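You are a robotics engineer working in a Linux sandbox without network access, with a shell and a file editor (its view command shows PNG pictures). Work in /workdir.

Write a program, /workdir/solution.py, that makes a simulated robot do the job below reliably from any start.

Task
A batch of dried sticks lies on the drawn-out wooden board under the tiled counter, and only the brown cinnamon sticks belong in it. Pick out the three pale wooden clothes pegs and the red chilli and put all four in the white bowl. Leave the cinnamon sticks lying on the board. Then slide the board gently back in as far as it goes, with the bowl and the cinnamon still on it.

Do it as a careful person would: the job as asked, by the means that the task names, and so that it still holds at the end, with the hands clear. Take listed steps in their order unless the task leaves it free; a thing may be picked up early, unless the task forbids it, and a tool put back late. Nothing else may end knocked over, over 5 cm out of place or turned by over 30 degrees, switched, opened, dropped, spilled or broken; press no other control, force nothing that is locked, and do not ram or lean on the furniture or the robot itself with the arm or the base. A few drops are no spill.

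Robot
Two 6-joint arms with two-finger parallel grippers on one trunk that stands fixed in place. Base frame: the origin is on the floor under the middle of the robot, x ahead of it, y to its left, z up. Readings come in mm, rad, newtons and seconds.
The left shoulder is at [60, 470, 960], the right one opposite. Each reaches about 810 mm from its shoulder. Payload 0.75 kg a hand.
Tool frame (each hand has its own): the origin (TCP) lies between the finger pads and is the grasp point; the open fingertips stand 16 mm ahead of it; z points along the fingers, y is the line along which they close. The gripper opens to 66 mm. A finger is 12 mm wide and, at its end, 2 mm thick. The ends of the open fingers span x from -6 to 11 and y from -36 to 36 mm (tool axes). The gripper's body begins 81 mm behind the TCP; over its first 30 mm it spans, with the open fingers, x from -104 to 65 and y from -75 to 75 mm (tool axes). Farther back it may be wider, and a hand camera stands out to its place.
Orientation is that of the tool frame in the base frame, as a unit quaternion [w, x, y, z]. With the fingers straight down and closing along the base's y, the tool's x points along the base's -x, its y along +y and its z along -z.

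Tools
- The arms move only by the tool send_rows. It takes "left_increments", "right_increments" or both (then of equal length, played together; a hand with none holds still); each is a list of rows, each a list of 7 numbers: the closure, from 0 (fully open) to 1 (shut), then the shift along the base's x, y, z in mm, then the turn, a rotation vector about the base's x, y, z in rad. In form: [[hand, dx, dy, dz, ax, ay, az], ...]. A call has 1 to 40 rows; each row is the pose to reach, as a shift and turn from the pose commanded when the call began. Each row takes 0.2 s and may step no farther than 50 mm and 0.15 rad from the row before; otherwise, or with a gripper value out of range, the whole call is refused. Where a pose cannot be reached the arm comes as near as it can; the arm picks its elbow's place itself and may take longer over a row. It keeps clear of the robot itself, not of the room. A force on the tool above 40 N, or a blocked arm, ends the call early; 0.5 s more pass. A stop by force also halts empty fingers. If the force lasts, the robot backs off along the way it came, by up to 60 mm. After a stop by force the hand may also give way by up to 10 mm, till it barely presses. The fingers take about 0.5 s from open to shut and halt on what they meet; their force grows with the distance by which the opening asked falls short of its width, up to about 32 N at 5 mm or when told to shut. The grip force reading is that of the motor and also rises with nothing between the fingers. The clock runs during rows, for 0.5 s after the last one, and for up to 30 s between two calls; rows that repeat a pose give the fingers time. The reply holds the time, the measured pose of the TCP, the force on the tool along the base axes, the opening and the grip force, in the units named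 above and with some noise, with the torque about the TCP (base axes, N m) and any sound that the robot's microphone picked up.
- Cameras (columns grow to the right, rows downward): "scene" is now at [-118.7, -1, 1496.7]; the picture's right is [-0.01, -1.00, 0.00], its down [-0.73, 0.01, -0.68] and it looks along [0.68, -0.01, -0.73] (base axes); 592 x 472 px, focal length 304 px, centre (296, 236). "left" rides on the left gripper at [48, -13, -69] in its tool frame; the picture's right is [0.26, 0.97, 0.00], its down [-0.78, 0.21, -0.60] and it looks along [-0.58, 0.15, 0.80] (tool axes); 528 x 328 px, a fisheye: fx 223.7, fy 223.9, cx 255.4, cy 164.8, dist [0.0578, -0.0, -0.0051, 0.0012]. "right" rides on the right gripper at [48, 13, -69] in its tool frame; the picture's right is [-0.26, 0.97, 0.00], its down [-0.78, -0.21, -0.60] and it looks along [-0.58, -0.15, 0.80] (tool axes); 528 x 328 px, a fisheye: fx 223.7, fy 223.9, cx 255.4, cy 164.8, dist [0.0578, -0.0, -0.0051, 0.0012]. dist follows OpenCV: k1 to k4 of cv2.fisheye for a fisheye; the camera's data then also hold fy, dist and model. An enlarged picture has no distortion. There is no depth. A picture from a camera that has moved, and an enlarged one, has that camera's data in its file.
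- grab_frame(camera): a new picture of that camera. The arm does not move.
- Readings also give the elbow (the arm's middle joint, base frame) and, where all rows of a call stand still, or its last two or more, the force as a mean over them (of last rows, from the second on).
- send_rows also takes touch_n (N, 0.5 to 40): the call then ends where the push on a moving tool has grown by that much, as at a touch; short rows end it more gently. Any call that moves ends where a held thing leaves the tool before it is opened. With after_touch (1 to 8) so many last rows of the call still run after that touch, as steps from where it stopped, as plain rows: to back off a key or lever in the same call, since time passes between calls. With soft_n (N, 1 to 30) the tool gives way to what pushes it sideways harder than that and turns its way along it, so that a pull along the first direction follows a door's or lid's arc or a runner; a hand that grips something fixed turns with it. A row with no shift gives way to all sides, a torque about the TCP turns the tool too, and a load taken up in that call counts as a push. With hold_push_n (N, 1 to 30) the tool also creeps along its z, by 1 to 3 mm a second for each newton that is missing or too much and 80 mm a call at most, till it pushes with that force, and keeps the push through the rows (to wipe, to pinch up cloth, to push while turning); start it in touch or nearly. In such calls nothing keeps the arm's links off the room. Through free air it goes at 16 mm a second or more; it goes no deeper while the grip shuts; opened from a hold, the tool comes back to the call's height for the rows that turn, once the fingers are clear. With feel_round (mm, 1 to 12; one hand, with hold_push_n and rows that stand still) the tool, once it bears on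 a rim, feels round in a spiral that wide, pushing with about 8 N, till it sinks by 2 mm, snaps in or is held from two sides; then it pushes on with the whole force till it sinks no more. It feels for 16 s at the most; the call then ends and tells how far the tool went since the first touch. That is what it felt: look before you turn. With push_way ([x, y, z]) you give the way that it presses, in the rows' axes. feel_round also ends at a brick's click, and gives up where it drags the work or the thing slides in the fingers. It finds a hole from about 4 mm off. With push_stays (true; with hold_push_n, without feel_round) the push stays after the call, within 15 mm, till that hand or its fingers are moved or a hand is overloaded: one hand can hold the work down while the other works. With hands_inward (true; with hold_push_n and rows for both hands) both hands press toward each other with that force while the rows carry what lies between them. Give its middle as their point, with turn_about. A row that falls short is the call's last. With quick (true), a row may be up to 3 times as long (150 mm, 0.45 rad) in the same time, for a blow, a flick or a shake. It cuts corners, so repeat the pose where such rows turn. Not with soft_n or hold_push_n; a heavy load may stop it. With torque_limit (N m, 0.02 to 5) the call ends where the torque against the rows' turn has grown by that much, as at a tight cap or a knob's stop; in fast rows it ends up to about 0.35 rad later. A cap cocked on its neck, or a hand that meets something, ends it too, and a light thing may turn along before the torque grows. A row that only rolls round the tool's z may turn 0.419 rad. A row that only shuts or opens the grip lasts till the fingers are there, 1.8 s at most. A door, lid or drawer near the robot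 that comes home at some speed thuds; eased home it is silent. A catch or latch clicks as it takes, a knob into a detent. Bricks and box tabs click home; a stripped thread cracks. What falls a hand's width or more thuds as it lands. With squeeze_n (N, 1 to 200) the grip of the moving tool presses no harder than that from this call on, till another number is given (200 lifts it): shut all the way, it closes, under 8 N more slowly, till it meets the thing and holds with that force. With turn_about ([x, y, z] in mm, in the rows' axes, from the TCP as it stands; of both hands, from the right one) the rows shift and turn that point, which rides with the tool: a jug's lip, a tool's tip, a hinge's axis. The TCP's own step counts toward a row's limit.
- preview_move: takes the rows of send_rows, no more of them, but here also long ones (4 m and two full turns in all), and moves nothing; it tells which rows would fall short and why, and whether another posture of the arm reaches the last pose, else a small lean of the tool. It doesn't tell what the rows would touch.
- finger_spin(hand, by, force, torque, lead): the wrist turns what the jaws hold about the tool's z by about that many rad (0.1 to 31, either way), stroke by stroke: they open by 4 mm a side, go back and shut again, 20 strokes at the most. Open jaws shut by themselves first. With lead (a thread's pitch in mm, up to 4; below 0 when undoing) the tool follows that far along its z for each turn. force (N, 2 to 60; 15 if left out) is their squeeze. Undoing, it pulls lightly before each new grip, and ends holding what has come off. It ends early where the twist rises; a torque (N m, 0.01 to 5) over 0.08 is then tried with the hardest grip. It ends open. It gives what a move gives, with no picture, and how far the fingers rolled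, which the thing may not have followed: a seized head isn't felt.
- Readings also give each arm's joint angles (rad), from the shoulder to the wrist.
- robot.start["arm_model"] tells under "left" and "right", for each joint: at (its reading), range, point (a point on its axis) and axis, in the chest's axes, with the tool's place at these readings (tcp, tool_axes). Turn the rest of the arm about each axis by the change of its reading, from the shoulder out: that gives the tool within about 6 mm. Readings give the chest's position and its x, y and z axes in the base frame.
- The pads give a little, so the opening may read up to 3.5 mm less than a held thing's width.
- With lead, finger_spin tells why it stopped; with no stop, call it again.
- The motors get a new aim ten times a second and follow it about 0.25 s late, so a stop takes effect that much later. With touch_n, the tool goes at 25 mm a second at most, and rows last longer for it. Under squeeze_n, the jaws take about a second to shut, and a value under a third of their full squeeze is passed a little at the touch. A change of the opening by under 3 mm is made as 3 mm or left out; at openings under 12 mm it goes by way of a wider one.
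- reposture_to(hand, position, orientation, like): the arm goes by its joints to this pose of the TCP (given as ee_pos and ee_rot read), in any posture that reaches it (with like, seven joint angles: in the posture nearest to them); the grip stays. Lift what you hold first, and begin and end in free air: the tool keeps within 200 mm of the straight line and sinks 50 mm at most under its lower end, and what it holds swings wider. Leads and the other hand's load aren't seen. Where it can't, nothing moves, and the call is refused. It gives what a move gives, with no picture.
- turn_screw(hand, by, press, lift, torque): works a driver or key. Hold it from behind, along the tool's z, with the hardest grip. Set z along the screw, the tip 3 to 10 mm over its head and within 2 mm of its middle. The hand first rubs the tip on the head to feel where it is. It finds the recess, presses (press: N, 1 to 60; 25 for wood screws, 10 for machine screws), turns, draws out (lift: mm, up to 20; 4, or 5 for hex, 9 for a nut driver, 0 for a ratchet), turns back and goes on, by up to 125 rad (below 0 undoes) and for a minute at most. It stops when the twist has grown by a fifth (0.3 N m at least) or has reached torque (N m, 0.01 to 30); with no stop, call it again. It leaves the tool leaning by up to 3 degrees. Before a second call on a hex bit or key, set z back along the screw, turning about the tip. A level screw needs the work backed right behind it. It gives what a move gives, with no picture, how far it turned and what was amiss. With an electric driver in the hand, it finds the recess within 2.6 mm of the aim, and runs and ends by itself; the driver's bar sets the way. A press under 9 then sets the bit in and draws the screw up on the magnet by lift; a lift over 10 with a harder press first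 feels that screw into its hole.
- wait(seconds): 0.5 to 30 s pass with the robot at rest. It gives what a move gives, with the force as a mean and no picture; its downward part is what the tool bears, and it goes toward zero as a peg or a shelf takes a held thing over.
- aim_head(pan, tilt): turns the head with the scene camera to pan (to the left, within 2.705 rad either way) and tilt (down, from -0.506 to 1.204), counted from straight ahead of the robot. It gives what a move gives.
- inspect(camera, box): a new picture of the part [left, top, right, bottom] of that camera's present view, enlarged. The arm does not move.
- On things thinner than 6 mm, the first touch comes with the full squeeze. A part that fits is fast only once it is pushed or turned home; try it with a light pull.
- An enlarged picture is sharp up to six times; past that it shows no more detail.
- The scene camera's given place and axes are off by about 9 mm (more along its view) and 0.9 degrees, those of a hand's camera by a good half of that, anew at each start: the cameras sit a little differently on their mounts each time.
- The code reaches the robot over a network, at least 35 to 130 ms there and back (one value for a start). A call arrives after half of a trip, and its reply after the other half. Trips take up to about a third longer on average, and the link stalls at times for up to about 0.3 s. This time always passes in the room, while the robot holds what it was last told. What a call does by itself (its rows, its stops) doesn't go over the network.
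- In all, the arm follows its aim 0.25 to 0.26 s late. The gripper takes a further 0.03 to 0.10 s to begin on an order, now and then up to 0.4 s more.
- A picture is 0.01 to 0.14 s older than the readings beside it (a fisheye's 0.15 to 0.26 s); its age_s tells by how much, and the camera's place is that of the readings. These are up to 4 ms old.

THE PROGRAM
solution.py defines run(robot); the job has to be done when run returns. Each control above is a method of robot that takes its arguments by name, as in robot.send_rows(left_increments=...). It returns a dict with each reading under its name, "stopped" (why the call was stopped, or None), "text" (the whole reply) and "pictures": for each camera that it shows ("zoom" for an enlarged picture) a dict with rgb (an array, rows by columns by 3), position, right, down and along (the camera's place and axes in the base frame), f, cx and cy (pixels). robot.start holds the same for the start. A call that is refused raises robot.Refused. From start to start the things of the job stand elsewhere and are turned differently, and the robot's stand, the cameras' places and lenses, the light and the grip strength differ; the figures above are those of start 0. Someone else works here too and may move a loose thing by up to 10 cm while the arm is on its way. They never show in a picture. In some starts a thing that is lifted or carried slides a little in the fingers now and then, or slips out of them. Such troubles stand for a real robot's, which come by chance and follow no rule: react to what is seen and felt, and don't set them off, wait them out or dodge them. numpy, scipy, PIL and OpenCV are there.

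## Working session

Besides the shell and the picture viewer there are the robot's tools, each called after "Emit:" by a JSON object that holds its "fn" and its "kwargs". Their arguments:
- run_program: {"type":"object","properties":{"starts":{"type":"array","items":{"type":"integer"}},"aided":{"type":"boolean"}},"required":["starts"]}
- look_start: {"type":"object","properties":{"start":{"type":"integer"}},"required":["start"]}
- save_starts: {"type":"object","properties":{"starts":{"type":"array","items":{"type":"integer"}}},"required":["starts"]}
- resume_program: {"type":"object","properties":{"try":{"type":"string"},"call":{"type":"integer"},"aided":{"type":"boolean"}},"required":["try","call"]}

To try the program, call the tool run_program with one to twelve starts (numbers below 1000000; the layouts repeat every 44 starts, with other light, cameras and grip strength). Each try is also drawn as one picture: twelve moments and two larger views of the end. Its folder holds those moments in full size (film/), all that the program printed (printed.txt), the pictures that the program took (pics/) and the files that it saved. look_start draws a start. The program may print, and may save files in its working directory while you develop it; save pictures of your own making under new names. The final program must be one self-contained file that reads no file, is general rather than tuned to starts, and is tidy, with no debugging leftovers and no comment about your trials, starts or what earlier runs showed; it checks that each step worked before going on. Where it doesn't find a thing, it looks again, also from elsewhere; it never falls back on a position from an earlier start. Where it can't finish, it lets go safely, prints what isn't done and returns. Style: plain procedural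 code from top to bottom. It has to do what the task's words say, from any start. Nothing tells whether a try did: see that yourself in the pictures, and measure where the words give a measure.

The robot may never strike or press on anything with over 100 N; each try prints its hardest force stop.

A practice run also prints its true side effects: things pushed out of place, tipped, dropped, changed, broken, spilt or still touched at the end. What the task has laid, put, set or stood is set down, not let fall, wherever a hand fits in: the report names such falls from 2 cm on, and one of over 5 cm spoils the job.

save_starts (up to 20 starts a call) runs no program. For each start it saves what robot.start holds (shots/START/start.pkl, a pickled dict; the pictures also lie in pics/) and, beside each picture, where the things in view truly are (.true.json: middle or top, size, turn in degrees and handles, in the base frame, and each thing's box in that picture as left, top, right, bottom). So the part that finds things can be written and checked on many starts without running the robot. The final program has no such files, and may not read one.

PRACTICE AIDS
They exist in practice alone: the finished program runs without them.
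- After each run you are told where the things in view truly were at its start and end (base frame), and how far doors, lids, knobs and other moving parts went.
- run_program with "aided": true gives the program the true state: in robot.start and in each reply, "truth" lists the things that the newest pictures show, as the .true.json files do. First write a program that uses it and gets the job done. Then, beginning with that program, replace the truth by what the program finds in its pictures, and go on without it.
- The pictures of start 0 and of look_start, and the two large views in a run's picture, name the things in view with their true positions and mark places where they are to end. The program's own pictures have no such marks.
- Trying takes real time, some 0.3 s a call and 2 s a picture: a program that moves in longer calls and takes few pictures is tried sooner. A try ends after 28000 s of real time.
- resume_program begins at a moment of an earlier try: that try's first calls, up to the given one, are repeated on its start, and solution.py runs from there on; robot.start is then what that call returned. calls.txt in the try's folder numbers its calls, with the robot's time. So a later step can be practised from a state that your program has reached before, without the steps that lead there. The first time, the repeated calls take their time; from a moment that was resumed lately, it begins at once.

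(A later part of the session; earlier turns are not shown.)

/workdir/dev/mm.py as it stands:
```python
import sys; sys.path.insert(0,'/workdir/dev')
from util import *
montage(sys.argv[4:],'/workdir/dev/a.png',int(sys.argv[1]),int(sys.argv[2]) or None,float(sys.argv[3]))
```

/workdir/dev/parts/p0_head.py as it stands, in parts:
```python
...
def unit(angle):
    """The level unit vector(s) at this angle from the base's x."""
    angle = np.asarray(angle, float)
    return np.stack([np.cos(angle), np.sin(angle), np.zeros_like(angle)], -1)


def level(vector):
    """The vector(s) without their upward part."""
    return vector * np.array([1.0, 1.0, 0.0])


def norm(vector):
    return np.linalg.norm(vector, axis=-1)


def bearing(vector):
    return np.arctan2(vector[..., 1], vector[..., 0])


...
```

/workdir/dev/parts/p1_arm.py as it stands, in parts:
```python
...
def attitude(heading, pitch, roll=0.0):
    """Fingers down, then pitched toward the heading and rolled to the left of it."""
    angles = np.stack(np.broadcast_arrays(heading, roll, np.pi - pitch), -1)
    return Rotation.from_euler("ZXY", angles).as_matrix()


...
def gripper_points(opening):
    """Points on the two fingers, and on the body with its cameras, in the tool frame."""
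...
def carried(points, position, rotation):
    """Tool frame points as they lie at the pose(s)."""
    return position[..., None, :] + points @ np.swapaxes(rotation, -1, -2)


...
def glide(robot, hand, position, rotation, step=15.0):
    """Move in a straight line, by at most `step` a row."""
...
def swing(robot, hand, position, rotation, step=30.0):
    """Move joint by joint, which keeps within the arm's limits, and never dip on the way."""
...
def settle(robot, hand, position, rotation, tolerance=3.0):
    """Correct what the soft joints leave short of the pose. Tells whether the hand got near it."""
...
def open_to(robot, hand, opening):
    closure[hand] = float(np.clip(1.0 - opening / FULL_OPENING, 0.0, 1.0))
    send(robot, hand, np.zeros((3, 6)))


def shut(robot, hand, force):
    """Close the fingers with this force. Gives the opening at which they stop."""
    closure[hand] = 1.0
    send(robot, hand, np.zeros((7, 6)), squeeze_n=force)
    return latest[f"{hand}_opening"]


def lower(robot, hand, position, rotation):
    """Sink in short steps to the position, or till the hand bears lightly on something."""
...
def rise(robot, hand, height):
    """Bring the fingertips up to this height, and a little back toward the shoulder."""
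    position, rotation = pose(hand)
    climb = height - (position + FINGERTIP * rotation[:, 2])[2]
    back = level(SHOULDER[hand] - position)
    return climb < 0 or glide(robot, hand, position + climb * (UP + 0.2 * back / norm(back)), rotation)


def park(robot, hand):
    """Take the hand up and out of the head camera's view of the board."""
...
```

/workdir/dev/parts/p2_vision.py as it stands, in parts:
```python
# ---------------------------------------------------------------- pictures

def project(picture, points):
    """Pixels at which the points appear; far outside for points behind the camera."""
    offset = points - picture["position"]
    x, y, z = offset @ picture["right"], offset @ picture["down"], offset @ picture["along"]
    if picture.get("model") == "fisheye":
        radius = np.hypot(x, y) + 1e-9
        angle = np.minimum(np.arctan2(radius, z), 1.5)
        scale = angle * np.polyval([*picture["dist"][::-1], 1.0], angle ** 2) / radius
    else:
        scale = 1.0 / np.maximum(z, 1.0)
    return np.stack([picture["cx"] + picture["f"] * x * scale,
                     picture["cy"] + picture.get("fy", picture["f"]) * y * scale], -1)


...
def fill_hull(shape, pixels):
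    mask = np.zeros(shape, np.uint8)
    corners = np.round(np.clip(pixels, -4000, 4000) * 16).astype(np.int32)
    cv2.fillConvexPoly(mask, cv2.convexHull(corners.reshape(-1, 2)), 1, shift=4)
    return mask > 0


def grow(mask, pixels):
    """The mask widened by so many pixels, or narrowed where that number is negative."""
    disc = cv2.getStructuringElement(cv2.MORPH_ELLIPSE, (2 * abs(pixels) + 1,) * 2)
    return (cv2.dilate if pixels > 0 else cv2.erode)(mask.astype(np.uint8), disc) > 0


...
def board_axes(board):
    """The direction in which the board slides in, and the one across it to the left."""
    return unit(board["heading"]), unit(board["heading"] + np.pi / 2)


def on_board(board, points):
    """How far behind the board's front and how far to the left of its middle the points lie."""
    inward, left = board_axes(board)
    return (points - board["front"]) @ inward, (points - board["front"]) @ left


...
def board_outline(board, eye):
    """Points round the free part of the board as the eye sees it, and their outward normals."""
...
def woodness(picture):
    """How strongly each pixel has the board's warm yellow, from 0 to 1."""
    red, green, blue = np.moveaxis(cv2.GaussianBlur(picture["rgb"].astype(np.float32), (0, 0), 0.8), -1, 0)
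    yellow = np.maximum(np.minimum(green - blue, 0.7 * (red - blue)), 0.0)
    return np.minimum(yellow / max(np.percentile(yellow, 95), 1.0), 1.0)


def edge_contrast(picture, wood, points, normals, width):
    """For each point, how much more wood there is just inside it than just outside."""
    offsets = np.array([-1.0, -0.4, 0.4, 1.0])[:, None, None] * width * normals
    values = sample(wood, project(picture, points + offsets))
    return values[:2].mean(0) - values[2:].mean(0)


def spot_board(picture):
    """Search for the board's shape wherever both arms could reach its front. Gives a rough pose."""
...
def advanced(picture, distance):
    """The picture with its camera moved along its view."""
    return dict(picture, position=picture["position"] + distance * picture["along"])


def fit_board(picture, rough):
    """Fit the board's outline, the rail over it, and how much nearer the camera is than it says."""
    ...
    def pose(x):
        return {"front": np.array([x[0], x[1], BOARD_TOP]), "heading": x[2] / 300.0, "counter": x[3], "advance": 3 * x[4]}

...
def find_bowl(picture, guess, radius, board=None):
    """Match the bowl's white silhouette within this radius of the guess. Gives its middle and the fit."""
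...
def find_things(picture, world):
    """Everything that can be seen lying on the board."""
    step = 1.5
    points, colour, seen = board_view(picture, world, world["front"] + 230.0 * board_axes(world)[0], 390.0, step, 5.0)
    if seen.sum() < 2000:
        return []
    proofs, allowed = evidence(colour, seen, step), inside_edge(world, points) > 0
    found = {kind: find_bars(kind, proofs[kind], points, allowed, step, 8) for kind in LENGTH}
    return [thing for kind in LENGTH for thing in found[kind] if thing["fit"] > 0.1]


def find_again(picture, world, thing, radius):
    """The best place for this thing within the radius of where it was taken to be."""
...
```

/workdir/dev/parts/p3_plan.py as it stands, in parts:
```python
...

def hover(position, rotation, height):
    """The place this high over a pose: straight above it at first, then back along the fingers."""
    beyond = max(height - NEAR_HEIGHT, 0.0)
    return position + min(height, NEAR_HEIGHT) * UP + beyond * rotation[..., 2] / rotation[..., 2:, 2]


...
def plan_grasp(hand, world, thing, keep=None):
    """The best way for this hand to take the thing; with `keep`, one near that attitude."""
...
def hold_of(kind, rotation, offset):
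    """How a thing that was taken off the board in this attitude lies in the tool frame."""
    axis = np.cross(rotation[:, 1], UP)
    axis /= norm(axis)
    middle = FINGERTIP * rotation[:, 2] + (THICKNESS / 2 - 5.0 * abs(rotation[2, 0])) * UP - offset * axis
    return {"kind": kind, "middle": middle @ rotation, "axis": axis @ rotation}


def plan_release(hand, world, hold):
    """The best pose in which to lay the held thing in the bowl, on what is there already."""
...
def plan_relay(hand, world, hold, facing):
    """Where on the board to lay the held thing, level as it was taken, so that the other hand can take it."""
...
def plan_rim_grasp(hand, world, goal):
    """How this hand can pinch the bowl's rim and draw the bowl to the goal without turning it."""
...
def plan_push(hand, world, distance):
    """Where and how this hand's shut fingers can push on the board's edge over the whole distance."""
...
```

```bash
cd /workdir/dev && cat > parts/p4_job.py <<'E'
# ---------------------------------------------------------------- looking

def overview(robot, scene):
    """An enlarged picture of the board from the head camera, whose distance is corrected."""
    return advanced(robot.inspect(camera="scene", box=scene["box"])["pictures"]["zoom"], scene["advance"])


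def hand_picture(robot, hand):
    """A picture from the hand's camera, with the part that the fingers leave clear."""
    latest.update(robot.grab_frame(camera=hand))
    picture = latest["pictures"][hand]
    shape = picture["rgb"].shape[:2]
    fingers = gripper_points(latest[f"{hand}_opening"])[0]
    covered = picture["rgb"].max(-1) < 14
    for side in (-1, 1):
        covered |= fill_hull(shape, project(picture, carried(fingers[side * fingers[:, 1] > 0], *pose(hand))))
    return dict(picture, clear=~grow(covered, 10))


def find_board(robot):
    """Turn the head until the board is in view, and measure it. Gives None if it is nowhere."""
    for pan, tilt in ((0.05, 0.78), (0.4, 0.8), (-0.35, 0.8), (0.05, 0.6)):
        robot.aim_head(pan=pan, tilt=tilt)
        picture = robot.grab_frame(camera="scene")["pictures"]["scene"]
        rough = spot_board(picture)
        inward, left = board_axes(rough)
        depth, side = np.array([(-70, 0), (10, 250), (10, -250), (200, 380), (200, -380), (560, 360), (560, -360)]).T
        corners = project(picture, rough["front"] + np.outer(depth, inward) + np.outer(side, left))
        size = np.array(picture["rgb"].shape[1::-1])
        box = [int(value) for value in (*np.clip(corners.min(0), 0, size - 20), *np.clip(corners.max(0), 20, size))]
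        board = fit_board(overview(robot, {"box": box, "advance": 0.0}), rough)
        if board["fit"] > 0.6:
            return dict(board, box=box, offsets=[], in_bowl=[])
    return None


def measure_slide(picture, scene):
    """How far the board has gone in since it was first seen."""
    wood, inward = woodness(picture), board_axes(scene)[0]
    points, normals = board_outline(scene, picture["position"])
    nose = normals @ inward < -0.5
    slides = np.arange(-60.0, scene["counter"] - 100.0)
    fits = [edge_contrast(picture, wood, points[nose] + slide * inward, normals[nose], 5.0).mean() for slide in slides]
    return slides[np.argmax(fits)]


def shift_world(world, offset):
    world["front"], world["bowl"] = world["front"] + offset, world["bowl"] + offset
    world["offset"] = world["offset"] + offset
    for thing in world["things"]:
        thing["at"] = thing["at"] + offset


def survey(robot, scene):
    """Where the board, the bowl and the things are now, as the hands would find them. None without a bowl."""
    for hand in SHOULDER:
        park(robot, hand)
    for _ in range(3):
        picture = overview(robot, scene)
        slid, inward = measure_slide(picture, scene), board_axes(scene)[0]
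        world = {"front": scene["front"] + slid * inward, "heading": scene["heading"], "counter": scene["counter"] - slid,
                 "slid": slid, "in_bowl": scene["in_bowl"], "offset": np.zeros(3)}
        world["bowl"], fit = find_bowl(picture, world["front"] + 230.0 * inward, 330.0, world)
        if fit > 0.45:
            world["things"] = find_things(picture, world)
            shift_world(world, np.median(scene["offsets"] or np.zeros((1, 3)), 0))
            return world
    return None


def look_behind_bowl(robot, world):
    """Look for pegs and chilli with the hands' cameras, from either side of the bowl."""
    for hand in SHOULDER:
        outward = level(world["bowl"] + 80.0 * unit(0.0) - SHOULDER[hand])
        heading = bearing(outward)
        place = SHOULDER[hand] + min(norm(outward) - 130.0, 640.0) * unit(heading) + 30.0 * UP
        closure[hand] = 0.0
        swing(robot, hand, place, attitude(heading, 0.45))
        things = [thing for thing in find_things(hand_picture(robot, hand), world) if thing["kind"] in WANTED]
        park(robot, hand)
        if things:
            return things
    return []


# ---------------------------------------------------------------- sorting

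def pick(robot, world, thing, grasp):
    """Close in on the thing under the hand's camera, and lift it. Gives the hold, or None."""
    hand = grasp["hand"]
    closure[hand] = 1.0 - grasp["opening"] / FULL_OPENING
    if not swing(robot, hand, hover(grasp["position"], grasp["rotation"], FAR_HEIGHT), grasp["rotation"]):
        return None
    for radius, height in ((60.0, 60.0), (30.0, NEAR_HEIGHT), (20.0, 16.0)):
        seen = find_again(hand_picture(robot, hand), world, thing, radius)
        if seen["fit"] < 0.3 or abs(np.sin(seen["yaw"] - thing["yaw"])) > 0.4:
            return None
        shift_world(world, level(seen["at"] - thing["at"]))
        thing["yaw"] = seen["yaw"]
        grasp = plan_grasp(hand, world, thing, keep=pose(hand)[1])
        closure[hand] = 1.0 - grasp["opening"] / FULL_OPENING
        if np.isinf(grasp["cost"]) or not settle(robot, hand, hover(grasp["position"], grasp["rotation"], height),
                                                 grasp["rotation"], tolerance=height / 5):
            return None
    lower(robot, hand, grasp["position"] - 10.0 * UP, grasp["rotation"])
    hold = hold_of(thing["kind"], pose(hand)[1], grasp["offset"])
    shut(robot, hand, SQUEEZE[thing["kind"]])
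    if not holding(hand):
        open_to(robot, hand, grasp["opening"])
        return None
    rise(robot, hand, CLEAR_HEIGHT)
    return hold if holding(hand) else None


def holding(hand):
    return 3.0 < latest[f"{hand}_opening"] < 17.0


def put_in_bowl(robot, hand, world, hold):
    """Carry the held thing to the bowl under the hand's camera, and lay it in. Tells whether it did."""
    release = plan_release(hand, world, hold)
    swing(robot, hand, hover(release["position"], release["rotation"], FAR_HEIGHT), release["rotation"])
    heights = [55.0, 25.0]
    for _ in range(6):
        if not holding(hand):
            return False
        if not heights:
            lower(robot, hand, release["position"], release["rotation"])
            return let_go(robot, hand)
        bowl, fit = find_bowl(hand_picture(robot, hand), world["bowl"], 130.0)
        if fit < 0.25:
            return False
        if norm(bowl - world["bowl"]) > 35.0:
            rise(robot, hand, CLEAR_HEIGHT + 20.0)
            heights = [FAR_HEIGHT, 55.0, 25.0]
        world["bowl"] = bowl
        release = plan_release(hand, world, hold)
        if np.isinf(release["cost"]):
            return False
        height = heights.pop(0)
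        settle(robot, hand, hover(release["position"], release["rotation"], height), release["rotation"], tolerance=height / 8)
    return False


def let_go(robot, hand):
    """Open a little and draw the fingers out. Tells whether they held the thing till then."""
    held = holding(hand)
    open_to(robot, hand, RELEASE_OPENING)
    rise(robot, hand, CLEAR_HEIGHT)
    return held


def lay_on_board(robot, hand, world, hold, facing):
    """Lay the held thing down on a free place that the other hand reaches."""
    rise(robot, hand, CLEAR_HEIGHT)
    relay = plan_relay(hand, world, hold, facing)
    swing(robot, hand, hover(relay["position"], relay["rotation"], FAR_HEIGHT), relay["rotation"])
    if holding(hand):
        settle(robot, hand, hover(relay["position"], relay["rotation"], 20.0), relay["rotation"], tolerance=5.0)
        lower(robot, hand, relay["position"] - 6.0 * UP, relay["rotation"])
    let_go(robot, hand)


def choose(world, strays):
    """The thing to take next with its grasp, and whether that hand reaches into the bowl."""
    to_bowl = {hand: plan_release(hand, world, hold_of("peg", attitude(0.0, 0.45), 0.0))["cost"] for hand in SHOULDER}
    limit = max(7.0, min(to_bowl.values()))
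    options = []
    for thing in strays:
        for hand in SHOULDER:
            grasp, direct = plan_grasp(hand, world, thing), to_bowl[hand] <= limit
            cost = grasp["cost"] + (0.3 * to_bowl[hand] if direct else 8.0) + (0.0 if thing["kind"] == "chilli" else 10.0)
            options.append((cost, thing, grasp, direct))
    return min(options, key=lambda option: option[0])


def sort_things(robot, scene):
    """Put the pegs and the chilli in the bowl. Gives what isn't done, or None."""
    for _ in range(24):
        world = survey(robot, scene)
        if world is None:
            return "the bowl was not found"
        strays = [thing for thing in world["things"] if thing["kind"] in WANTED]
        if not strays and len(scene["in_bowl"]) < sum(WANTED.values()):
            strays = look_behind_bowl(robot, world)
            world["things"] += strays
        if not strays:
            return None
        cost, thing, grasp, direct = choose(world, strays)
        if np.isinf(cost):
            return f"a {thing['kind']} lies where no hand can take it"
        hand = grasp["hand"]
        hold = pick(robot, world, thing, grasp)
        if hold is None:
            continue
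        scene["offsets"].append(world["offset"])
        world["things"] = [other for other in world["things"] if other is not thing]
        facing = pose(hand)[1]
        if direct and put_in_bowl(robot, hand, world, hold):
            scene["in_bowl"].append(thing["kind"])
        elif holding(hand):
            lay_on_board(robot, hand, world, hold, facing)
    return "a peg or the chilli is still on the board"


# ---------------------------------------------------------------- sliding the board in

def draw_bowl(robot, world, goal):
    """Pinch the bowl's rim and draw it over the board to the goal."""
    grasp = min((plan_rim_grasp(hand, world, goal) for hand in SHOULDER), key=lambda plan: plan["cost"])
    if np.isinf(grasp["cost"]):
        return
    hand, position, rotation = grasp["hand"], grasp["position"], grasp["rotation"]
    shift, bowl = level(goal - world["bowl"]), world["bowl"]
    closure[hand] = 1.0 - RIM_OPENING / FULL_OPENING
    if not swing(robot, hand, hover(position, rotation, 80.0), rotation):
        return
    for height in (40.0, 22.0):
        seen, fit = find_bowl(hand_picture(robot, hand), bowl, 130.0)
        if fit < 0.25 or norm(seen - bowl) > 30.0:
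            return
        position, bowl = position + level(seen - bowl), seen
        if not settle(robot, hand, hover(position, rotation, height), rotation, tolerance=height / 8):
            return
    lower(robot, hand, position, rotation)
    if 1.0 < shut(robot, hand, 25.0) < 8.0:
        start, rotation = pose(hand)
        for share in np.linspace(0.0, 1.0, int(norm(shift) / 25.0) + 2)[1:]:
            if not glide(robot, hand, start + share * shift, rotation, step=7.0):
                break
        else:
            settle(robot, hand, start + shift, rotation)
    open_to(robot, hand, RIM_OPENING)
    rise(robot, hand, CLEAR_HEIGHT)


def make_room(robot, scene):
    """Bring the bowl toward the front. Gives the world after that, and how far the board is to go in."""
    for _ in range(4):
        world = survey(robot, scene)
        depth, side = on_board(world, world["bowl"])
        if depth < 62.0:
            break
        draw_bowl(robot, world, world["front"] + 55.0 * board_axes(world)[0])
    return world, world["counter"] - RIM_RADIUS - 4.0 - depth


def push_board(robot, scene, world, goal):
    """Push the board in slowly till it has slid this far, or stops. Tells whether it stopped."""
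    push = min((plan_push(hand, world, goal - world["slid"]) for hand in SHOULDER), key=lambda plan: plan["cost"])
    if np.isinf(push["cost"]):
        return False
    hand, rotation, inward = push["hand"], push["rotation"], board_axes(world)[0]
    start = push["position"] - PUSH_RUN_UP * inward
    closure[hand] = 1.0
    if not (swing(robot, hand, hover(start, rotation, 130.0), rotation) and settle(robot, hand, start, rotation, tolerance=6.0)):
        return False
    end, pressed, checks = PUSH_RUN_UP + goal - world["slid"], 0.0, [90.0, 25.0]
    for _ in range(60):
        gone = (pose(hand)[0] - start) @ inward
        if checks and end - gone < checks[0]:
            checks.pop(0)
            end = gone + goal - measure_slide(overview(robot, scene), scene)
        if end - gone < 2.0 or pressed > 20.0:
            break
        step = min(end - gone, 30.0 if end - gone > 70.0 else 10.0)
        if not glide(robot, hand, start + (gone + step) * inward, rotation, step=step / 4):
            pressed = np.inf
            break
        gain = (pose(hand)[0] - start) @ inward - gone
        pressed = pressed + step - gain if gain < 0.3 * step else 0.0
    glide(robot, hand, pose(hand)[0] - 60.0 * inward, rotation)
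    return pressed > 20.0


def run(robot):
    latest.update(robot.start)
    closure.update(left=0.0, right=0.0)
    for hand in SHOULDER:
        park(robot, hand)
    scene = find_board(robot)
    if scene is None:
        print("Not done: the board was not found.")
        return
    problem = sort_things(robot, scene)
    print(problem, scene["in_bowl"])
    if problem is None:
        world, room = make_room(robot, scene)
        print(push_board(robot, scene, world, world["slid"] + room))
        print(survey(robot, scene))
    for hand in SHOULDER:
        park(robot, hand)
E
sed -i 's/if thing\["fit"\] > 0.1\]/if thing["fit"] > 0.3]/' parts/p2_vision.py
cat > dbg.py <<'E'


# ================= debug wrapper (practice only)
import functools, pickle, time, traceback
np.set_printoptions(precision=1, suppress=True, linewidth=200)
LOG = open("log.txt", "w"); REC = []
def log(*a): print(*a, file=LOG, flush=True)
def _ang(R):
    a = Rotation.from_matrix(R).as_euler('ZXY', degrees=True); return (round(a[0]), round((360 - a[2]) % 360 - 180), round(a[1]))
def _fmt(v):
    if isinstance(v, dict):
        return '{' + ' '.join(f"{k}={_fmt(x)}" for k, x in v.items() if k not in ('rgb', 'clear', 'right', 'down', 'along', 'dist', 'box', 'offsets')) + '}'
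    if isinstance(v, (list, tuple)): return '[' + ', '.join(_fmt(x) for x in v) + ']'
    if isinstance(v, np.ndarray): return str(_ang(v)) if v.shape == (3, 3) else str(v)
    if isinstance(v, (float, np.floating)): return f"{v:.2f}"
    return str(v)
class Spy:
    def __init__(s, r): s.r = r; s.n = 0; s.truth = {}
    def __getattr__(s, k):
        f = getattr(s.r, k)
        if k in ('start', 'Refused'): return f
        def g(**kw):
            r = f(**kw); s.n += 1
            if r.get('truth') and r.get('pictures'): s.truth = r['truth']
            if k == 'send_rows':
                h = 'left' if 'left_increments' in kw else 'right'; rows = kw[h + '_increments']
                extra = [l for l in r['text'].split('\n') if not l.startswith(('left_', 'right_', 'chest', 'head', 'clock', 'left joints', 'right joints'))]
                log(f"   #{s.n} t{r['clock']:.0f} {h[0]} n{len(rows)} d{np.array(rows[-1][1:4])} a{np.degrees(rows[-1][4:])} -> {np.array(r[h+'_ee_pos'])} F{np.array(r[h+'_wrist_force'])} op{r[h+'_opening']} g{r[h+'_grasp_force']}", r['stopped'] or '', ' '.join(extra)[:300])
                CALLS.append((s.n, h, rows, {k: v for k, v in r.items() if k.startswith(h) or k in ('clock', 'stopped')}))
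                if r['stopped'] or any(w in r['text'] for w in ('thud', 'knock', 'clink', 'heard')): print(f"#{s.n}", r['stopped'], ' '.join(extra)[:160])
            else: log(f"   #{s.n} {k} {kw}")
            return r
        return g
CALLS = []
def _trace(name):
    f = globals()[name]
    @functools.wraps(f)
    def g(*a, **k):
        if name in BIG: log(f"> {name}", _fmt([x for x in a[1:] if not (isinstance(x, dict) and ('things' in x or 'box' in x))]))
        snap = pickle.dumps([({kk: vv for kk, vv in x.items() if kk not in ('rgb', 'clear')} if isinstance(x, dict) else x) for x in a]) if name in KEEP else None
        r = f(*a, **k)
        if name in KEEP: REC.append(dict(name=name, call=SPY.n, args=pickle.loads(snap), result=r, truth=SPY.truth, latest={k: v for k, v in latest.items() if k.startswith(('left', 'right'))}))
        log(f"< {name}", _fmt(r))
        if name in SAY: print(f"#{SPY.n} {name}", 'ok' if isinstance(r, dict) else _fmt(r))
        return r
    globals()[name] = g
BIG = ('pick', 'put_in_bowl', 'lay_on_board', 'draw_bowl', 'push_board', 'lower', 'settle', 'look_behind_bowl')
KEEP = ('find_again', 'find_bowl', 'find_things', 'measure_slide')
SAY = ('pick', 'put_in_bowl', 'lay_on_board', 'draw_bowl', 'look_behind_bowl')
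for _n in BIG + ('find_board', 'survey', 'find_again', 'find_bowl', 'find_things', 'measure_slide', 'plan_relay', 'shut'): _trace(_n)
_run = run
def run(robot):
    global SPY
    SPY = Spy(robot); t0 = time.time()
    try: _run(SPY)
    except Exception: traceback.print_exc(); print(traceback.format_exc()[-900:])
    print('calls', SPY.n, 'clock', latest['clock'], 'real', round(time.time() - t0))
    pickle.dump(dict(rec=REC, calls=CALLS), open('rec.pkl', 'wb'))
E
cat > build.sh <<'E'
#!/bin/bash
cd /workdir/dev; cat parts/p[0-4]_*.py > ../solution.py
[ "$1" = dbg ] && cat dbg.py >> ../solution.py
python3 -m py_compile ../solution.py && wc -l ../solution.py; rm -rf ../__pycache__
E
chmod +x build.sh; ./build.sh dbg
```

```text
1041 ../solution.py
```

Emit:
{"fn": "run_program", "kwargs": {"starts": [15], "aided": true}}

```text
start 15: the program ran to its end; ended at 314 s after 211 calls; force stops 1, the hardest at 40 N; side effects: bowl was pushed out of place; picture: runs/014_start15/film.png
truly, at the start (base frame, mm): dried chilli middle [496.0, 180.0, 806.0], turned -153.0 degrees; soup bowl middle [556.0, 38.0, 830.0], turned 52.0 degrees; dolly peg middle [412.0, 163.0, 805.0], turned -137.0 degrees; dolly peg middle [543.0, 246.0, 805.0], turned -45.0 degrees; dolly peg middle [607.0, -103.0, 805.0], turned -162.0 degrees; pull-out board middle [693.0, 179.0, 786.0], slid to 200.0 (shut 0.0, open 200.0)
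truly, at the end (base frame, mm): dried chilli middle [665.0, 168.0, 810.0], turned 144.0 degrees; soup bowl middle [670.0, 172.0, 830.0], turned 62.0 degrees; dolly peg middle [670.0, 189.0, 824.0], turned -25.0 degrees; dolly peg middle [669.0, 175.0, 822.0], turned -26.0 degrees; dolly peg middle [674.0, 166.0, 834.0], turned -137.0 degrees; pull-out board middle [919.0, 406.0, 786.0], slid to -120.0 (shut 0.0, open 200.0)
truly, parts that move: pull-out board slides from 0 (shut) to 200 (open) mm: 200 at the start, -120 to 200 on the way, -120 at the end
#20 pick ok
#31 put_in_bowl True
#46 stopped in row 7 (left hand): the held thing left the tool; the commanded pose is now the measured one stopped in row 7 (left hand): the held thing left the tool; the commanded pose is now the measured one
#47 pick None
#65 pick ok
#80 put_in_bowl True
#98 pick ok
#113 put_in_bowl True
#131 pick ok
#144 put_in_bowl True
None ['chilli', 'peg', 'peg', 'peg']
#167 draw_bowl None
#183 draw_bowl None
#207 stopped in row 4 (left hand): the force on the tool passed its limit at 40 N (the readings are from after the stop); the commanded pose is now the measured one stops so far: 1, the hardest at 40 N stopped in row 4 (left hand): the force on the tool passed its limit at 40 N (the readings are from after the stop); the co
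True
{'front': array([648.4, 132.7, 800. ]), 'heading': np.float64(0.7922167457113751), 'counter': np.float64(141.64673758936493), 'slid': np.float64(317.0), 'in_bowl': ['chilli', 'peg', 'peg', 'peg'], 'offset': array([7. , 3.5, 0. ]), 'bowl': array([666.7, 169.3, 861. ]), 'things': [{'kind': 'peg', 'at': array([556.6, 302.4, 806. ]), 'yaw': np.float64(-1.33739114260037), 'fit': 0.3172955811023712}]}
calls 211 clock 313.7 real 780
```

View /workdir/runs/014_start15/film.png

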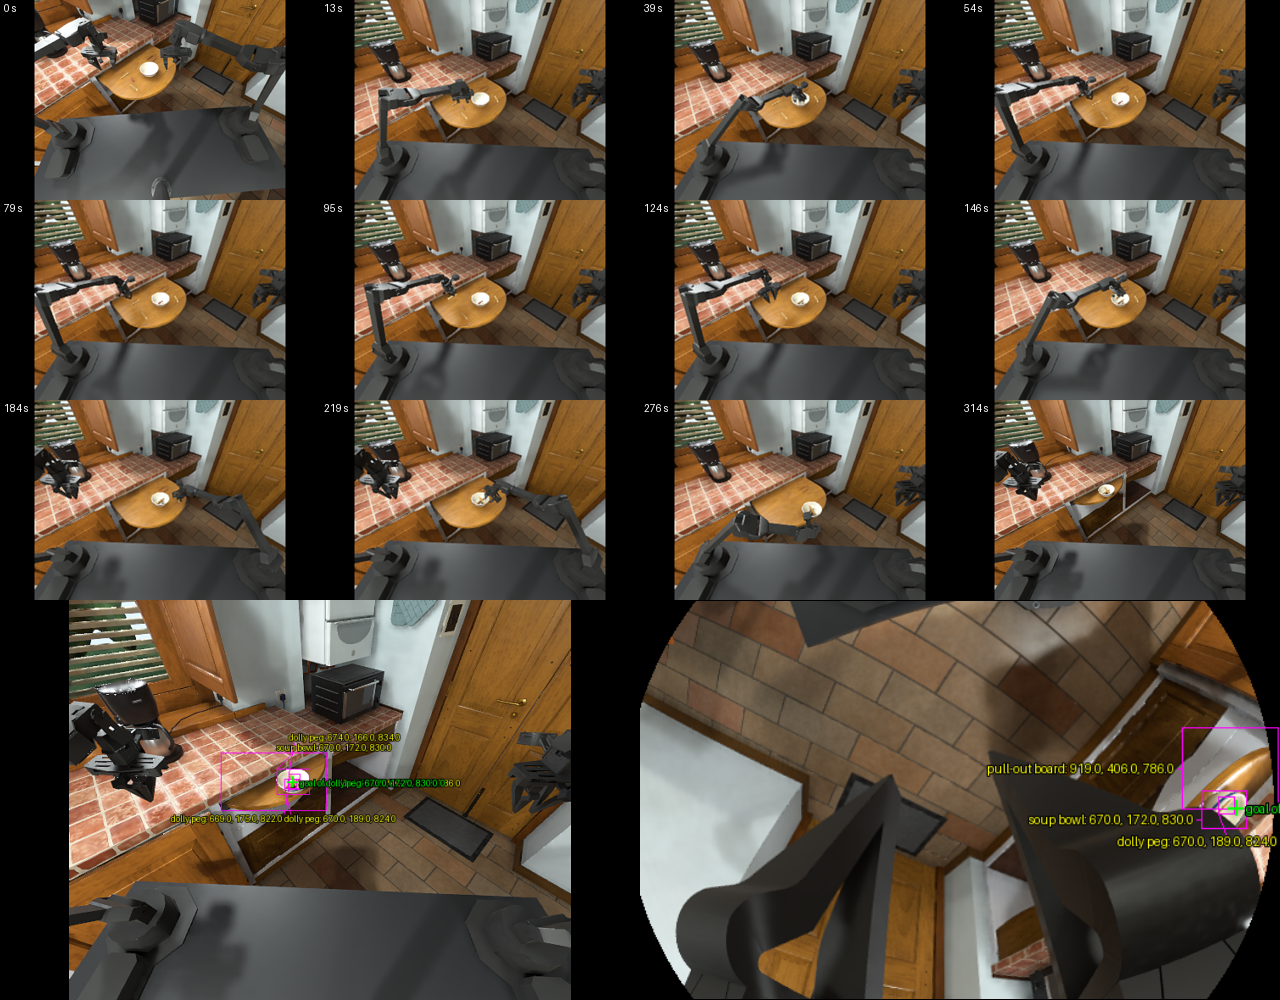

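```bash
cd /workdir; wc -l dev/parts/* dev/dbg.py; ls runs/014_start15; head -120 runs/014_start15/log.txt | cut -c1-260
```

```text
   66 dev/parts/p0_head.py
  155 dev/parts/p1_arm.py
  277 dev/parts/p2_vision.py
  193 dev/parts/p3_plan.py
  292 dev/parts/p4_job.py
   58 dev/dbg.py
 1041 total
calls.txt
film
film.png
log.txt
pics
printed.txt
rec.pkl
solution.py
   #1 t2 l n7 d[-91.1 197.3  38.9] a[-0.5 -0.5 -0. ] -> [ 251.6  439.5 1116. ] F[11.6 -3.6  7.3] op66.1 g0.0  
   #2 t5 r n11 d[ -87.2 -330.5   63.2] a[ 0.6 -0.3 -0.1] -> [ 253.2 -440.1 1118.8] F[10.8  2.5  7.6] op66.1 g0.0  
   #3 aim_head {'pan': 0.05, 'tilt': 0.78}
   #4 grab_frame {'camera': 'scene'}
   #5 inspect {'camera': 'scene', 'box': [160, 171, 376, 320]}
< find_board {front=[418.8 -96.6 800. ] heading=0.79 counter=458.65 advance=14.28 fit=0.97 in_bowl=[]}
   #6 inspect {'camera': 'scene', 'box': [160, 171, 376, 320]}
< measure_slide 0.00
< find_bowl [[550.   33.3 861. ], 0.92]
< find_things [{kind=peg at=[ 604.3 -107.9  806. ] yaw=0.31 fit=0.84}, {kind=peg at=[537.1 240.9 806. ] yaw=-0.78 fit=0.81}, {kind=peg at=[407.4 157.1 806. ] yaw=0.74 fit=0.79}, {kind=chilli at=[494.9 177.7 806. ] yaw=0.47 fit=0.50}, {kind=cinnamon at=[748.   
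< survey {front=[418.8 -96.6 800. ] heading=0.79 counter=458.65 slid=0.00 in_bowl=[] offset=[0. 0. 0.] bowl=[550.   33.3 861. ] things=[{kind=peg at=[ 604.3 -107.9  806. ] yaw=0.31 fit=0.84}, {kind=peg at=[537.1 240.9 806. ] yaw=-0.78 fit=0.81}, {kind=peg at=[
> pick [{kind=chilli at=[494.9 177.7 806. ] yaw=0.47 fit=0.50}, {hand=left position=[490.  175.2 816.7] rotation=(27, 20, 0) opening=46.00 offset=0.00 cost=0.00}]
   #7 t12 l n16 d[ 214.7 -276.9 -194. ] a[  5.3 -19.7  26.9] -> [460.  167.1 915.5] F[-11.8  12.6   0.1] op46.1 g0.2  
   #8 grab_frame {'camera': 'left'}
< find_again {kind=chilli at=[490.  180.6 806. ] yaw=0.50 fit=0.55}
> settle [left, [475.6 172.7 876.7], (29, 20, 0)]
   #9 t14 l n4 d[ 15.6   5.6 -38.8] a[-0.9  0.   1.5] -> [475.8 169.1 878.6] F[-8.6  7.4  3.5] op46.1 g0.1  
< settle True
   #10 grab_frame {'camera': 'left'}
< find_again {kind=chilli at=[493.2 183.4 806. ] yaw=0.50 fit=0.57}
> settle [left, [488.4 180.8 846.7], (29, 20, 0)]
   #11 t16 l n4 d[ 12.6  11.7 -31.9] a[-0.1  0.   0.4] -> [488.5 179.1 848.5] F[ 1.8 -3.3  5.7] op46.1 g0.1  
< settle True
   #12 grab_frame {'camera': 'left'}
< find_again {kind=chilli at=[494.3 185.2 806. ] yaw=0.51 fit=0.59}
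> settle [left, [489.5 182.5 832.7], (29, 20, 0)]
   #13 t17 l n3 d[  1.    3.4 -15.8] a[0.6 0.5 0.5] -> [491.2 183.9 832.1] F[-5.5  3.3  3.5] op46.1 g0.1  
< settle True
> lower [left, [489.5 182.5 806.7], (29, 20, 0)]
   #14 t19 l n4 d[ -1.7  -1.4 -12. ] a[ 0.   0.2 -0.1] -> [490.8 183.7 821.3] F[ 3.2 -1.9  6.2] op46.1 g0.0  
   #15 t20 l n3 d[-1.3 -1.2 -7.3] a[ 0.  -0.  -0.4] -> [489.7 182.5 816.8] F[ 1.9 -2.1  9. ] op45.8 g0.0  
   #16 t21 l n2 d[-0.2  0.  -5. ] a[-0.   0.3 -0.1] -> [489.9 182.4 816.6] F[-11.2   9.1  12.7] op45.5 g0.1  
   #17 t22 l n2 d[-0.4  0.1 -4.9] a[-0.1  0.3  0.2] -> [490.7 182.1 816.5] F[-12.5   9.5  19.4] op44.7 g0.0  
   #18 t22 l n1 d[0.  0.  9.7] a[0. 0. 0.] -> [490.3 182.4 816.8] F[-12.4  11.1   6.5] op45.8 g0.1  
< lower 10.05
   #19 t27 l n7 d[0. 0. 0.] a[0. 0. 0.] -> [490.2 178.5 816.1] F[-1.3  0.6  6.3] op11.3 g9.4  
< shut 11.30
   #20 t29 l n9 d[-17.4  11.8 104.9] a[0. 0. 0.] -> [468.7 195.4 893.5] F[ 2.7 -1.8 -9.3] op11.3 g8.9  
< pick {kind=chilli middle=[-1.5  0.  12. ] axis=[-0.9  0.   0.3]}
> put_in_bowl [left, {kind=chilli middle=[-1.5  0.  12. ] axis=[-0.9  0.   0.3]}]
   #21 t33 l n14 d[  55.6 -132.7   43.7] a[ -3.9  -6.7 -70.4] -> [525.6  62.4 955.6] F[-18.4  16.   -2.9] op11.3 g9.8  
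   #22 grab_frame {'camera': 'left'}
< find_bowl [[555.5  35.  861. ], 0.51]
> settle [left, [547.9  41.6 887.2], (-41, 25, 0)]
   #23 t35 l n6 d[ 22.3 -20.8 -68.4] a[ 1.9 -1.9  0.6] -> [547.5  43.8 886.2] F[-19.4  17.9   0.2] op11.3 g10.3  
< settle True
   #24 grab_frame {'camera': 'left'}
< find_bowl [[557.   38.4 861. ], 0.31]
> settle [left, [558.2  37.4 857.2], (-41, 25, 0)]
   #25 t36 l n4 d[ 10.7  -6.4 -29. ] a[ 0.4 -0.2  0.4] -> [557.4  37.1 857. ] F[-22.2  19.4   1.3] op11.3 g9.5  
< settle True
> lower [left, [558.2  37.4 832.2], (-41, 25, 0)]
   #26 t38 l n4 d[  0.8   0.3 -12. ] a[-0.  -0.2 -0.1] -> [559.8  35.5 850.1] F[-0.5  0.6  5. ] op11.3 g9.2  
   #27 t39 l n3 d[-1.6  1.9 -8.9] a[ 0.4  0.6 -0.2] -> [559.   36.5 842.5] F[ 3.  -2.6  4.3] op11.3 g9.5  
   #28 t40 l n2 d[-0.8  0.9 -5.1] a[-0.   0.4 -0.1] -> [556.6  36.4 836.2] F[-0.4 -0.3  4.9] op11.3 g9.2  
   #29 t40 l n2 d[ 1.6  1.  -4. ] a[ 0.  -0.2  0.3] -> [557.9  37.6 831.5] F[ 3.1 -2.   4.4] op11.3 g9.4  
< lower -0.74
   #30 t42 l n3 d[0. 0. 0.] a[0. 0. 0.] -> [558.1  38.1 830.9] F[-2.8  3.   4.5] op24.1 g0.1  
   #31 t44 l n8 d[-13.5  11.7  89.6] a[0. 0. 0.] -> [544.   51.2 889.8] F[ 17.5 -14.5  -3.7] op24.1 g0.0  
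< put_in_bowl True
   #32 t45 l n4 d[-4.7  4.1 31. ] a[0. 0. 0.] -> [539.4  55.3 916.5] F[ 0.1 -1.5 -7.8] op24.1 g0.1  
   #33 t49 l n16 d[-289.4  384.7  193.5] a[ 7.8 20.7 40.5] -> [ 257.4  438.  1147.2] F[10.7 -2.8  8. ] op24.1 g0.0  
   #34 inspect {'camera': 'scene', 'box': [160, 171, 376, 320]}
< measure_slide 0.00
< find_bowl [[549.9  33.4 861. ], 0.90]
< find_things [{kind=peg at=[ 604.3 -107.9  806. ] yaw=0.31 fit=0.84}, {kind=peg at=[537.  240.9 806. ] yaw=-0.79 fit=0.80}, {kind=peg at=[407.4 157.  806. ] yaw=0.73 fit=0.78}, {kind=cinnamon at=[747.1  29.6 806. ] yaw=-0.78 fit=0.67}, {kind=cinnamon at=[715.
< survey {front=[418.2 -89.1 800. ] heading=0.79 counter=458.65 slid=0.00 in_bowl=[chilli] offset=[-0.6  7.5  0. ] bowl=[549.3  40.8 861. ] things=[{kind=peg at=[ 603.7 -100.4  806. ] yaw=0.31 fit=0.84}, {kind=peg at=[536.4 248.3 806. ] yaw=-0.79 fit=0.80}, {k
> pick [{kind=peg at=[536.4 248.3 806. ] yaw=-0.79 fit=0.80}, {hand=left position=[532.5 252.2 816.7] rotation=(-45, 20, 0) opening=46.00 offset=0.00 cost=0.00}]
   #35 t54 l n14 d[ 255.8 -166.5 -225.5] a[ -7.  -16.1 -44.4] -> [505.4 273.6 920.9] F[-8.6  4.3  2.7] op46.1 g0.0  
   #36 grab_frame {'camera': 'left'}
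< find_again {kind=peg at=[554.2 240.1 806. ] yaw=-0.73 fit=0.85}
> settle [left, [542.  251.1 876.7], (-42, 20, 0)]
   #37 t56 l n6 d[ 36.6 -22.5 -44.2] a[ 0.5 -0.3  2.5] -> [541.4 252.9 875.7] F[-14.9   7.    2.5] op46.1 g0.0  
< settle True
   #38 grab_frame {'camera': 'left'}
< find_again {kind=peg at=[567.1 229.  806. ] yaw=-0.73 fit=0.60}
> settle [left, [563.  232.7 846.7], (-42, 20, 0)]
   #39 t58 l n4 d[ 21.6 -20.2 -29. ] a[ 0.1 -0.1  0.4] -> [562.6 233.2 846.1] F[-15.6   8.    2.6] op46.1 g0.1  
< settle True
   #40 grab_frame {'camera': 'left'}
< find_again {kind=peg at=[554.  241.8 806. ] yaw=-0.73 fit=0.42}
> settle [left, [549.9 245.4 832.7], (-42, 20, 0)]
   #41 t59 l n3 d[-12.7  12.2 -13.4] a[-0.2 -0.2 -0.1] -> [549.4 241.7 821.1] F[14.3 -6.8 -1.5] op46.1 g0.0  
   #42 t60 l n2 d[ 0.5  3.7 11.6] a[-0.5 -0.9  0.1] -> [550.2 246.4 825.3] F[18.1 -7.9 -6.8] op46.1 g0.0  
   #43 t61 l n2 d[-0.3 -1.   7.4] a[-0.2 -0.3 -0.3] -> [549.  245.9 831.2] F[ 9.8 -4.2 -7.7] op46.1 g0.1  
< settle True
> lower [left, [549.9 245.4 806.7], (-42, 20, 0)]
   #44 t63 l n4 d[  0.9  -0.5 -12. ] a[-0.1 -0.4  0.2] -> [552.  245.6 829.4] F[13.5 -5.1 -1.3] op46.1 g0.0  
   #45 t64 l n1 d[ 0.   0.  10.2] a[0. 0. 0.] -> [548.4 246.4 828.6] F[ 6.8 -2.  -9.3] op46.1 g0.0  
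< lower 21.85
   #46 t67 l n7 d[0. 0. 0.] a[0. 0. 0.] -> [549.  246.3 832.2] F[ 4.3 -1.3  0.8] op0.0 g10.4 stopped in row 7 (left hand): the held thing left the tool; the commanded pose is now the measured one stopped in row 7 (left hand): the held thing left the tool; the 
< shut 0.00
   #47 t68 l n3 d[0. 0. 0.] a[0. 0. 0.] -> [548.9 246.8 832. ] F[ 4.  -0.9 -0.4] op45.5 g0.1  
< pick None
   #48 t70 l n8 d[-16.2   7.4  89. ] a[0. 0. 0.] -> [531.2 253.3 904.2] F[ 0.3 -0.7 -9.4] op45.5 g0.0  
   #49 t73 l n12 d[-281.2  186.7  205.8] a[ 7.3 17.5 41.5] -> [ 260.5  435.9 1135. ] F[10.7 -3.7  7.5] op45.5 g0.0  
   #50 inspect {'camera': 'scene', 'box': [160, 171, 376, 320]}
< measure_slide 0.00
< find_bowl [[549.9  33.4 861. ], 0.91]
< find_things [{kind=peg at=[ 603.  -108.3  806. ] yaw=0.31 fit=0.82}, {kind=peg at=[544.7 248.8 806. ] yaw=-0.77 fit=0.80}, {kind=peg at=[407.4 157.1 806. ] yaw=0.74 fit=0.78}, {kind=cinnamon at=[747.1  29.9 806. ] yaw=-0.78 fit=0.62}, {kind=cinnamon at=[718.
< survey {front=[418.2 -89.1 800. ] heading=0.79 counter=458.65 slid=0.00 in_bowl=[chilli] offset=[-0.6  7.5  0. ] bowl=[549.2  40.8 861. ] things=[{kind=peg at=[ 602.4 -100.8  806. ] yaw=0.31 fit=0.82}, {kind=peg at=[544.1 256.2 806. ] yaw=-0.77 fit=0.80}, {k
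> pick [{kind=peg at=[544.1 256.2 806. ] yaw=-0.77 fit=0.80}, {hand=left position=[540.2 260.1 816.7] rotation=(-44, 20, 0) opening=46.00 offset=0.00 cost=0.00}]
   #51 t79 l n14 d[ 260.2 -156.8 -213.3] a[ -7.8 -16.3 -43.4] -> [511.  284.1 919.5] F[-11.8   4.7   1.4] op45.5 g0.1  
   #52 grab_frame {'camera': 'left'}
< find_again {kind=peg at=[561.2 248.4 806. ] yaw=-0.73 fit=0.86}
> settle [left, [549.1 259.3 876.7], (-42, 20, 0)]
   #53 t81 l n6 d[ 38.1 -24.8 -42.8] a[ 0.3 -0.5  1.2] -> [551.6 259.7 876.7] F[-17.4   7.    1.1] op45.5 g0.1  
< settle True
   #54 grab_frame {'camera': 'left'}
< find_again {kind=peg at=[571.3 240.4 806. ] yaw=-0.71 fit=0.68}
> settle [left, [567.1 243.9 846.7], (-41, 20, 0)]
   #55 t82 l n4 d[ 15.5 -15.8 -30. ] a[-0.1 -0.1  1.6] -> [564.7 246.3 847.1] F[-14.7   7.4   2.6] op45.5 g0.1  
< settle True
   #56 grab_frame {'camera': 'left'}
< find_again {kind=peg at=[561.2 251.4 806. ] yaw=-0.73 fit=0.47}
> settle [left, [557.2 255.  832.7], (-42, 20, 0)]
   #57 t84 l n3 d[ -7.5   8.7 -14.4] a[-0.1  0.2 -1. ] -> [561.5 249.9 836.9] F[ 3.4 -1.5  6.6] op45.5 g0.1  
   #58 t85 l n2 d[-4.3  5.1 -4.2] a[ 0.4  0.3 -0.1] -> [556.9 255.7 828.2] F[ 6.5 -3.3  2.5] op45.5 g0.0  
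   #59 t86 l n2 d[ 0.3 -0.7  4.5] a[-0.1  0.  -0. ] -> [553.8 256.4 826.3] F[-3.7  1.2 -0.9] op45.5 g0.1  
   #60 t87 l n2 d[ 3.4 -1.4  6.4] a[-0.2 -0.8  0.2] -> [554.6 255.8 827.6] F[-8.7  2.7 -3.6] op45.5 g0.0  
```

```bash
cd /workdir; ls runs/014_start15/pics | grep png | tr '\n' ' '; python3 dev/mm.py 3 0 1.0 $(ls runs/014_start15/pics/*_left.png runs/014_start15/pics/*_right.png | grep -v /000 | sort | head -12)
```

```text
000_left.png 000_right.png 000_scene.png 005_scene.png 006_zoom.png 007_zoom.png 010_left.png 012_left.png 014_left.png 027_left.png 029_left.png 042_zoom.png 045_left.png 047_left.png 049_left.png 062_zoom.png 065_left.png 067_left.png 069_left.png 083_left.png 085_left.png 102_zoom.png 106_left.png 108_left.png 110_left.png 122_left.png 126_left.png 141_zoom.png 143_right.png 145_right.png 148_right.png 160_right.png 163_right.png 176_zoom.png 177_zoom.png 179_right.png 181_right.png 201_zoom.png 204_right.png 206_right.png 219_zoom.png 235_zoom.png 239_zoom.png 247_zoom.png 
```

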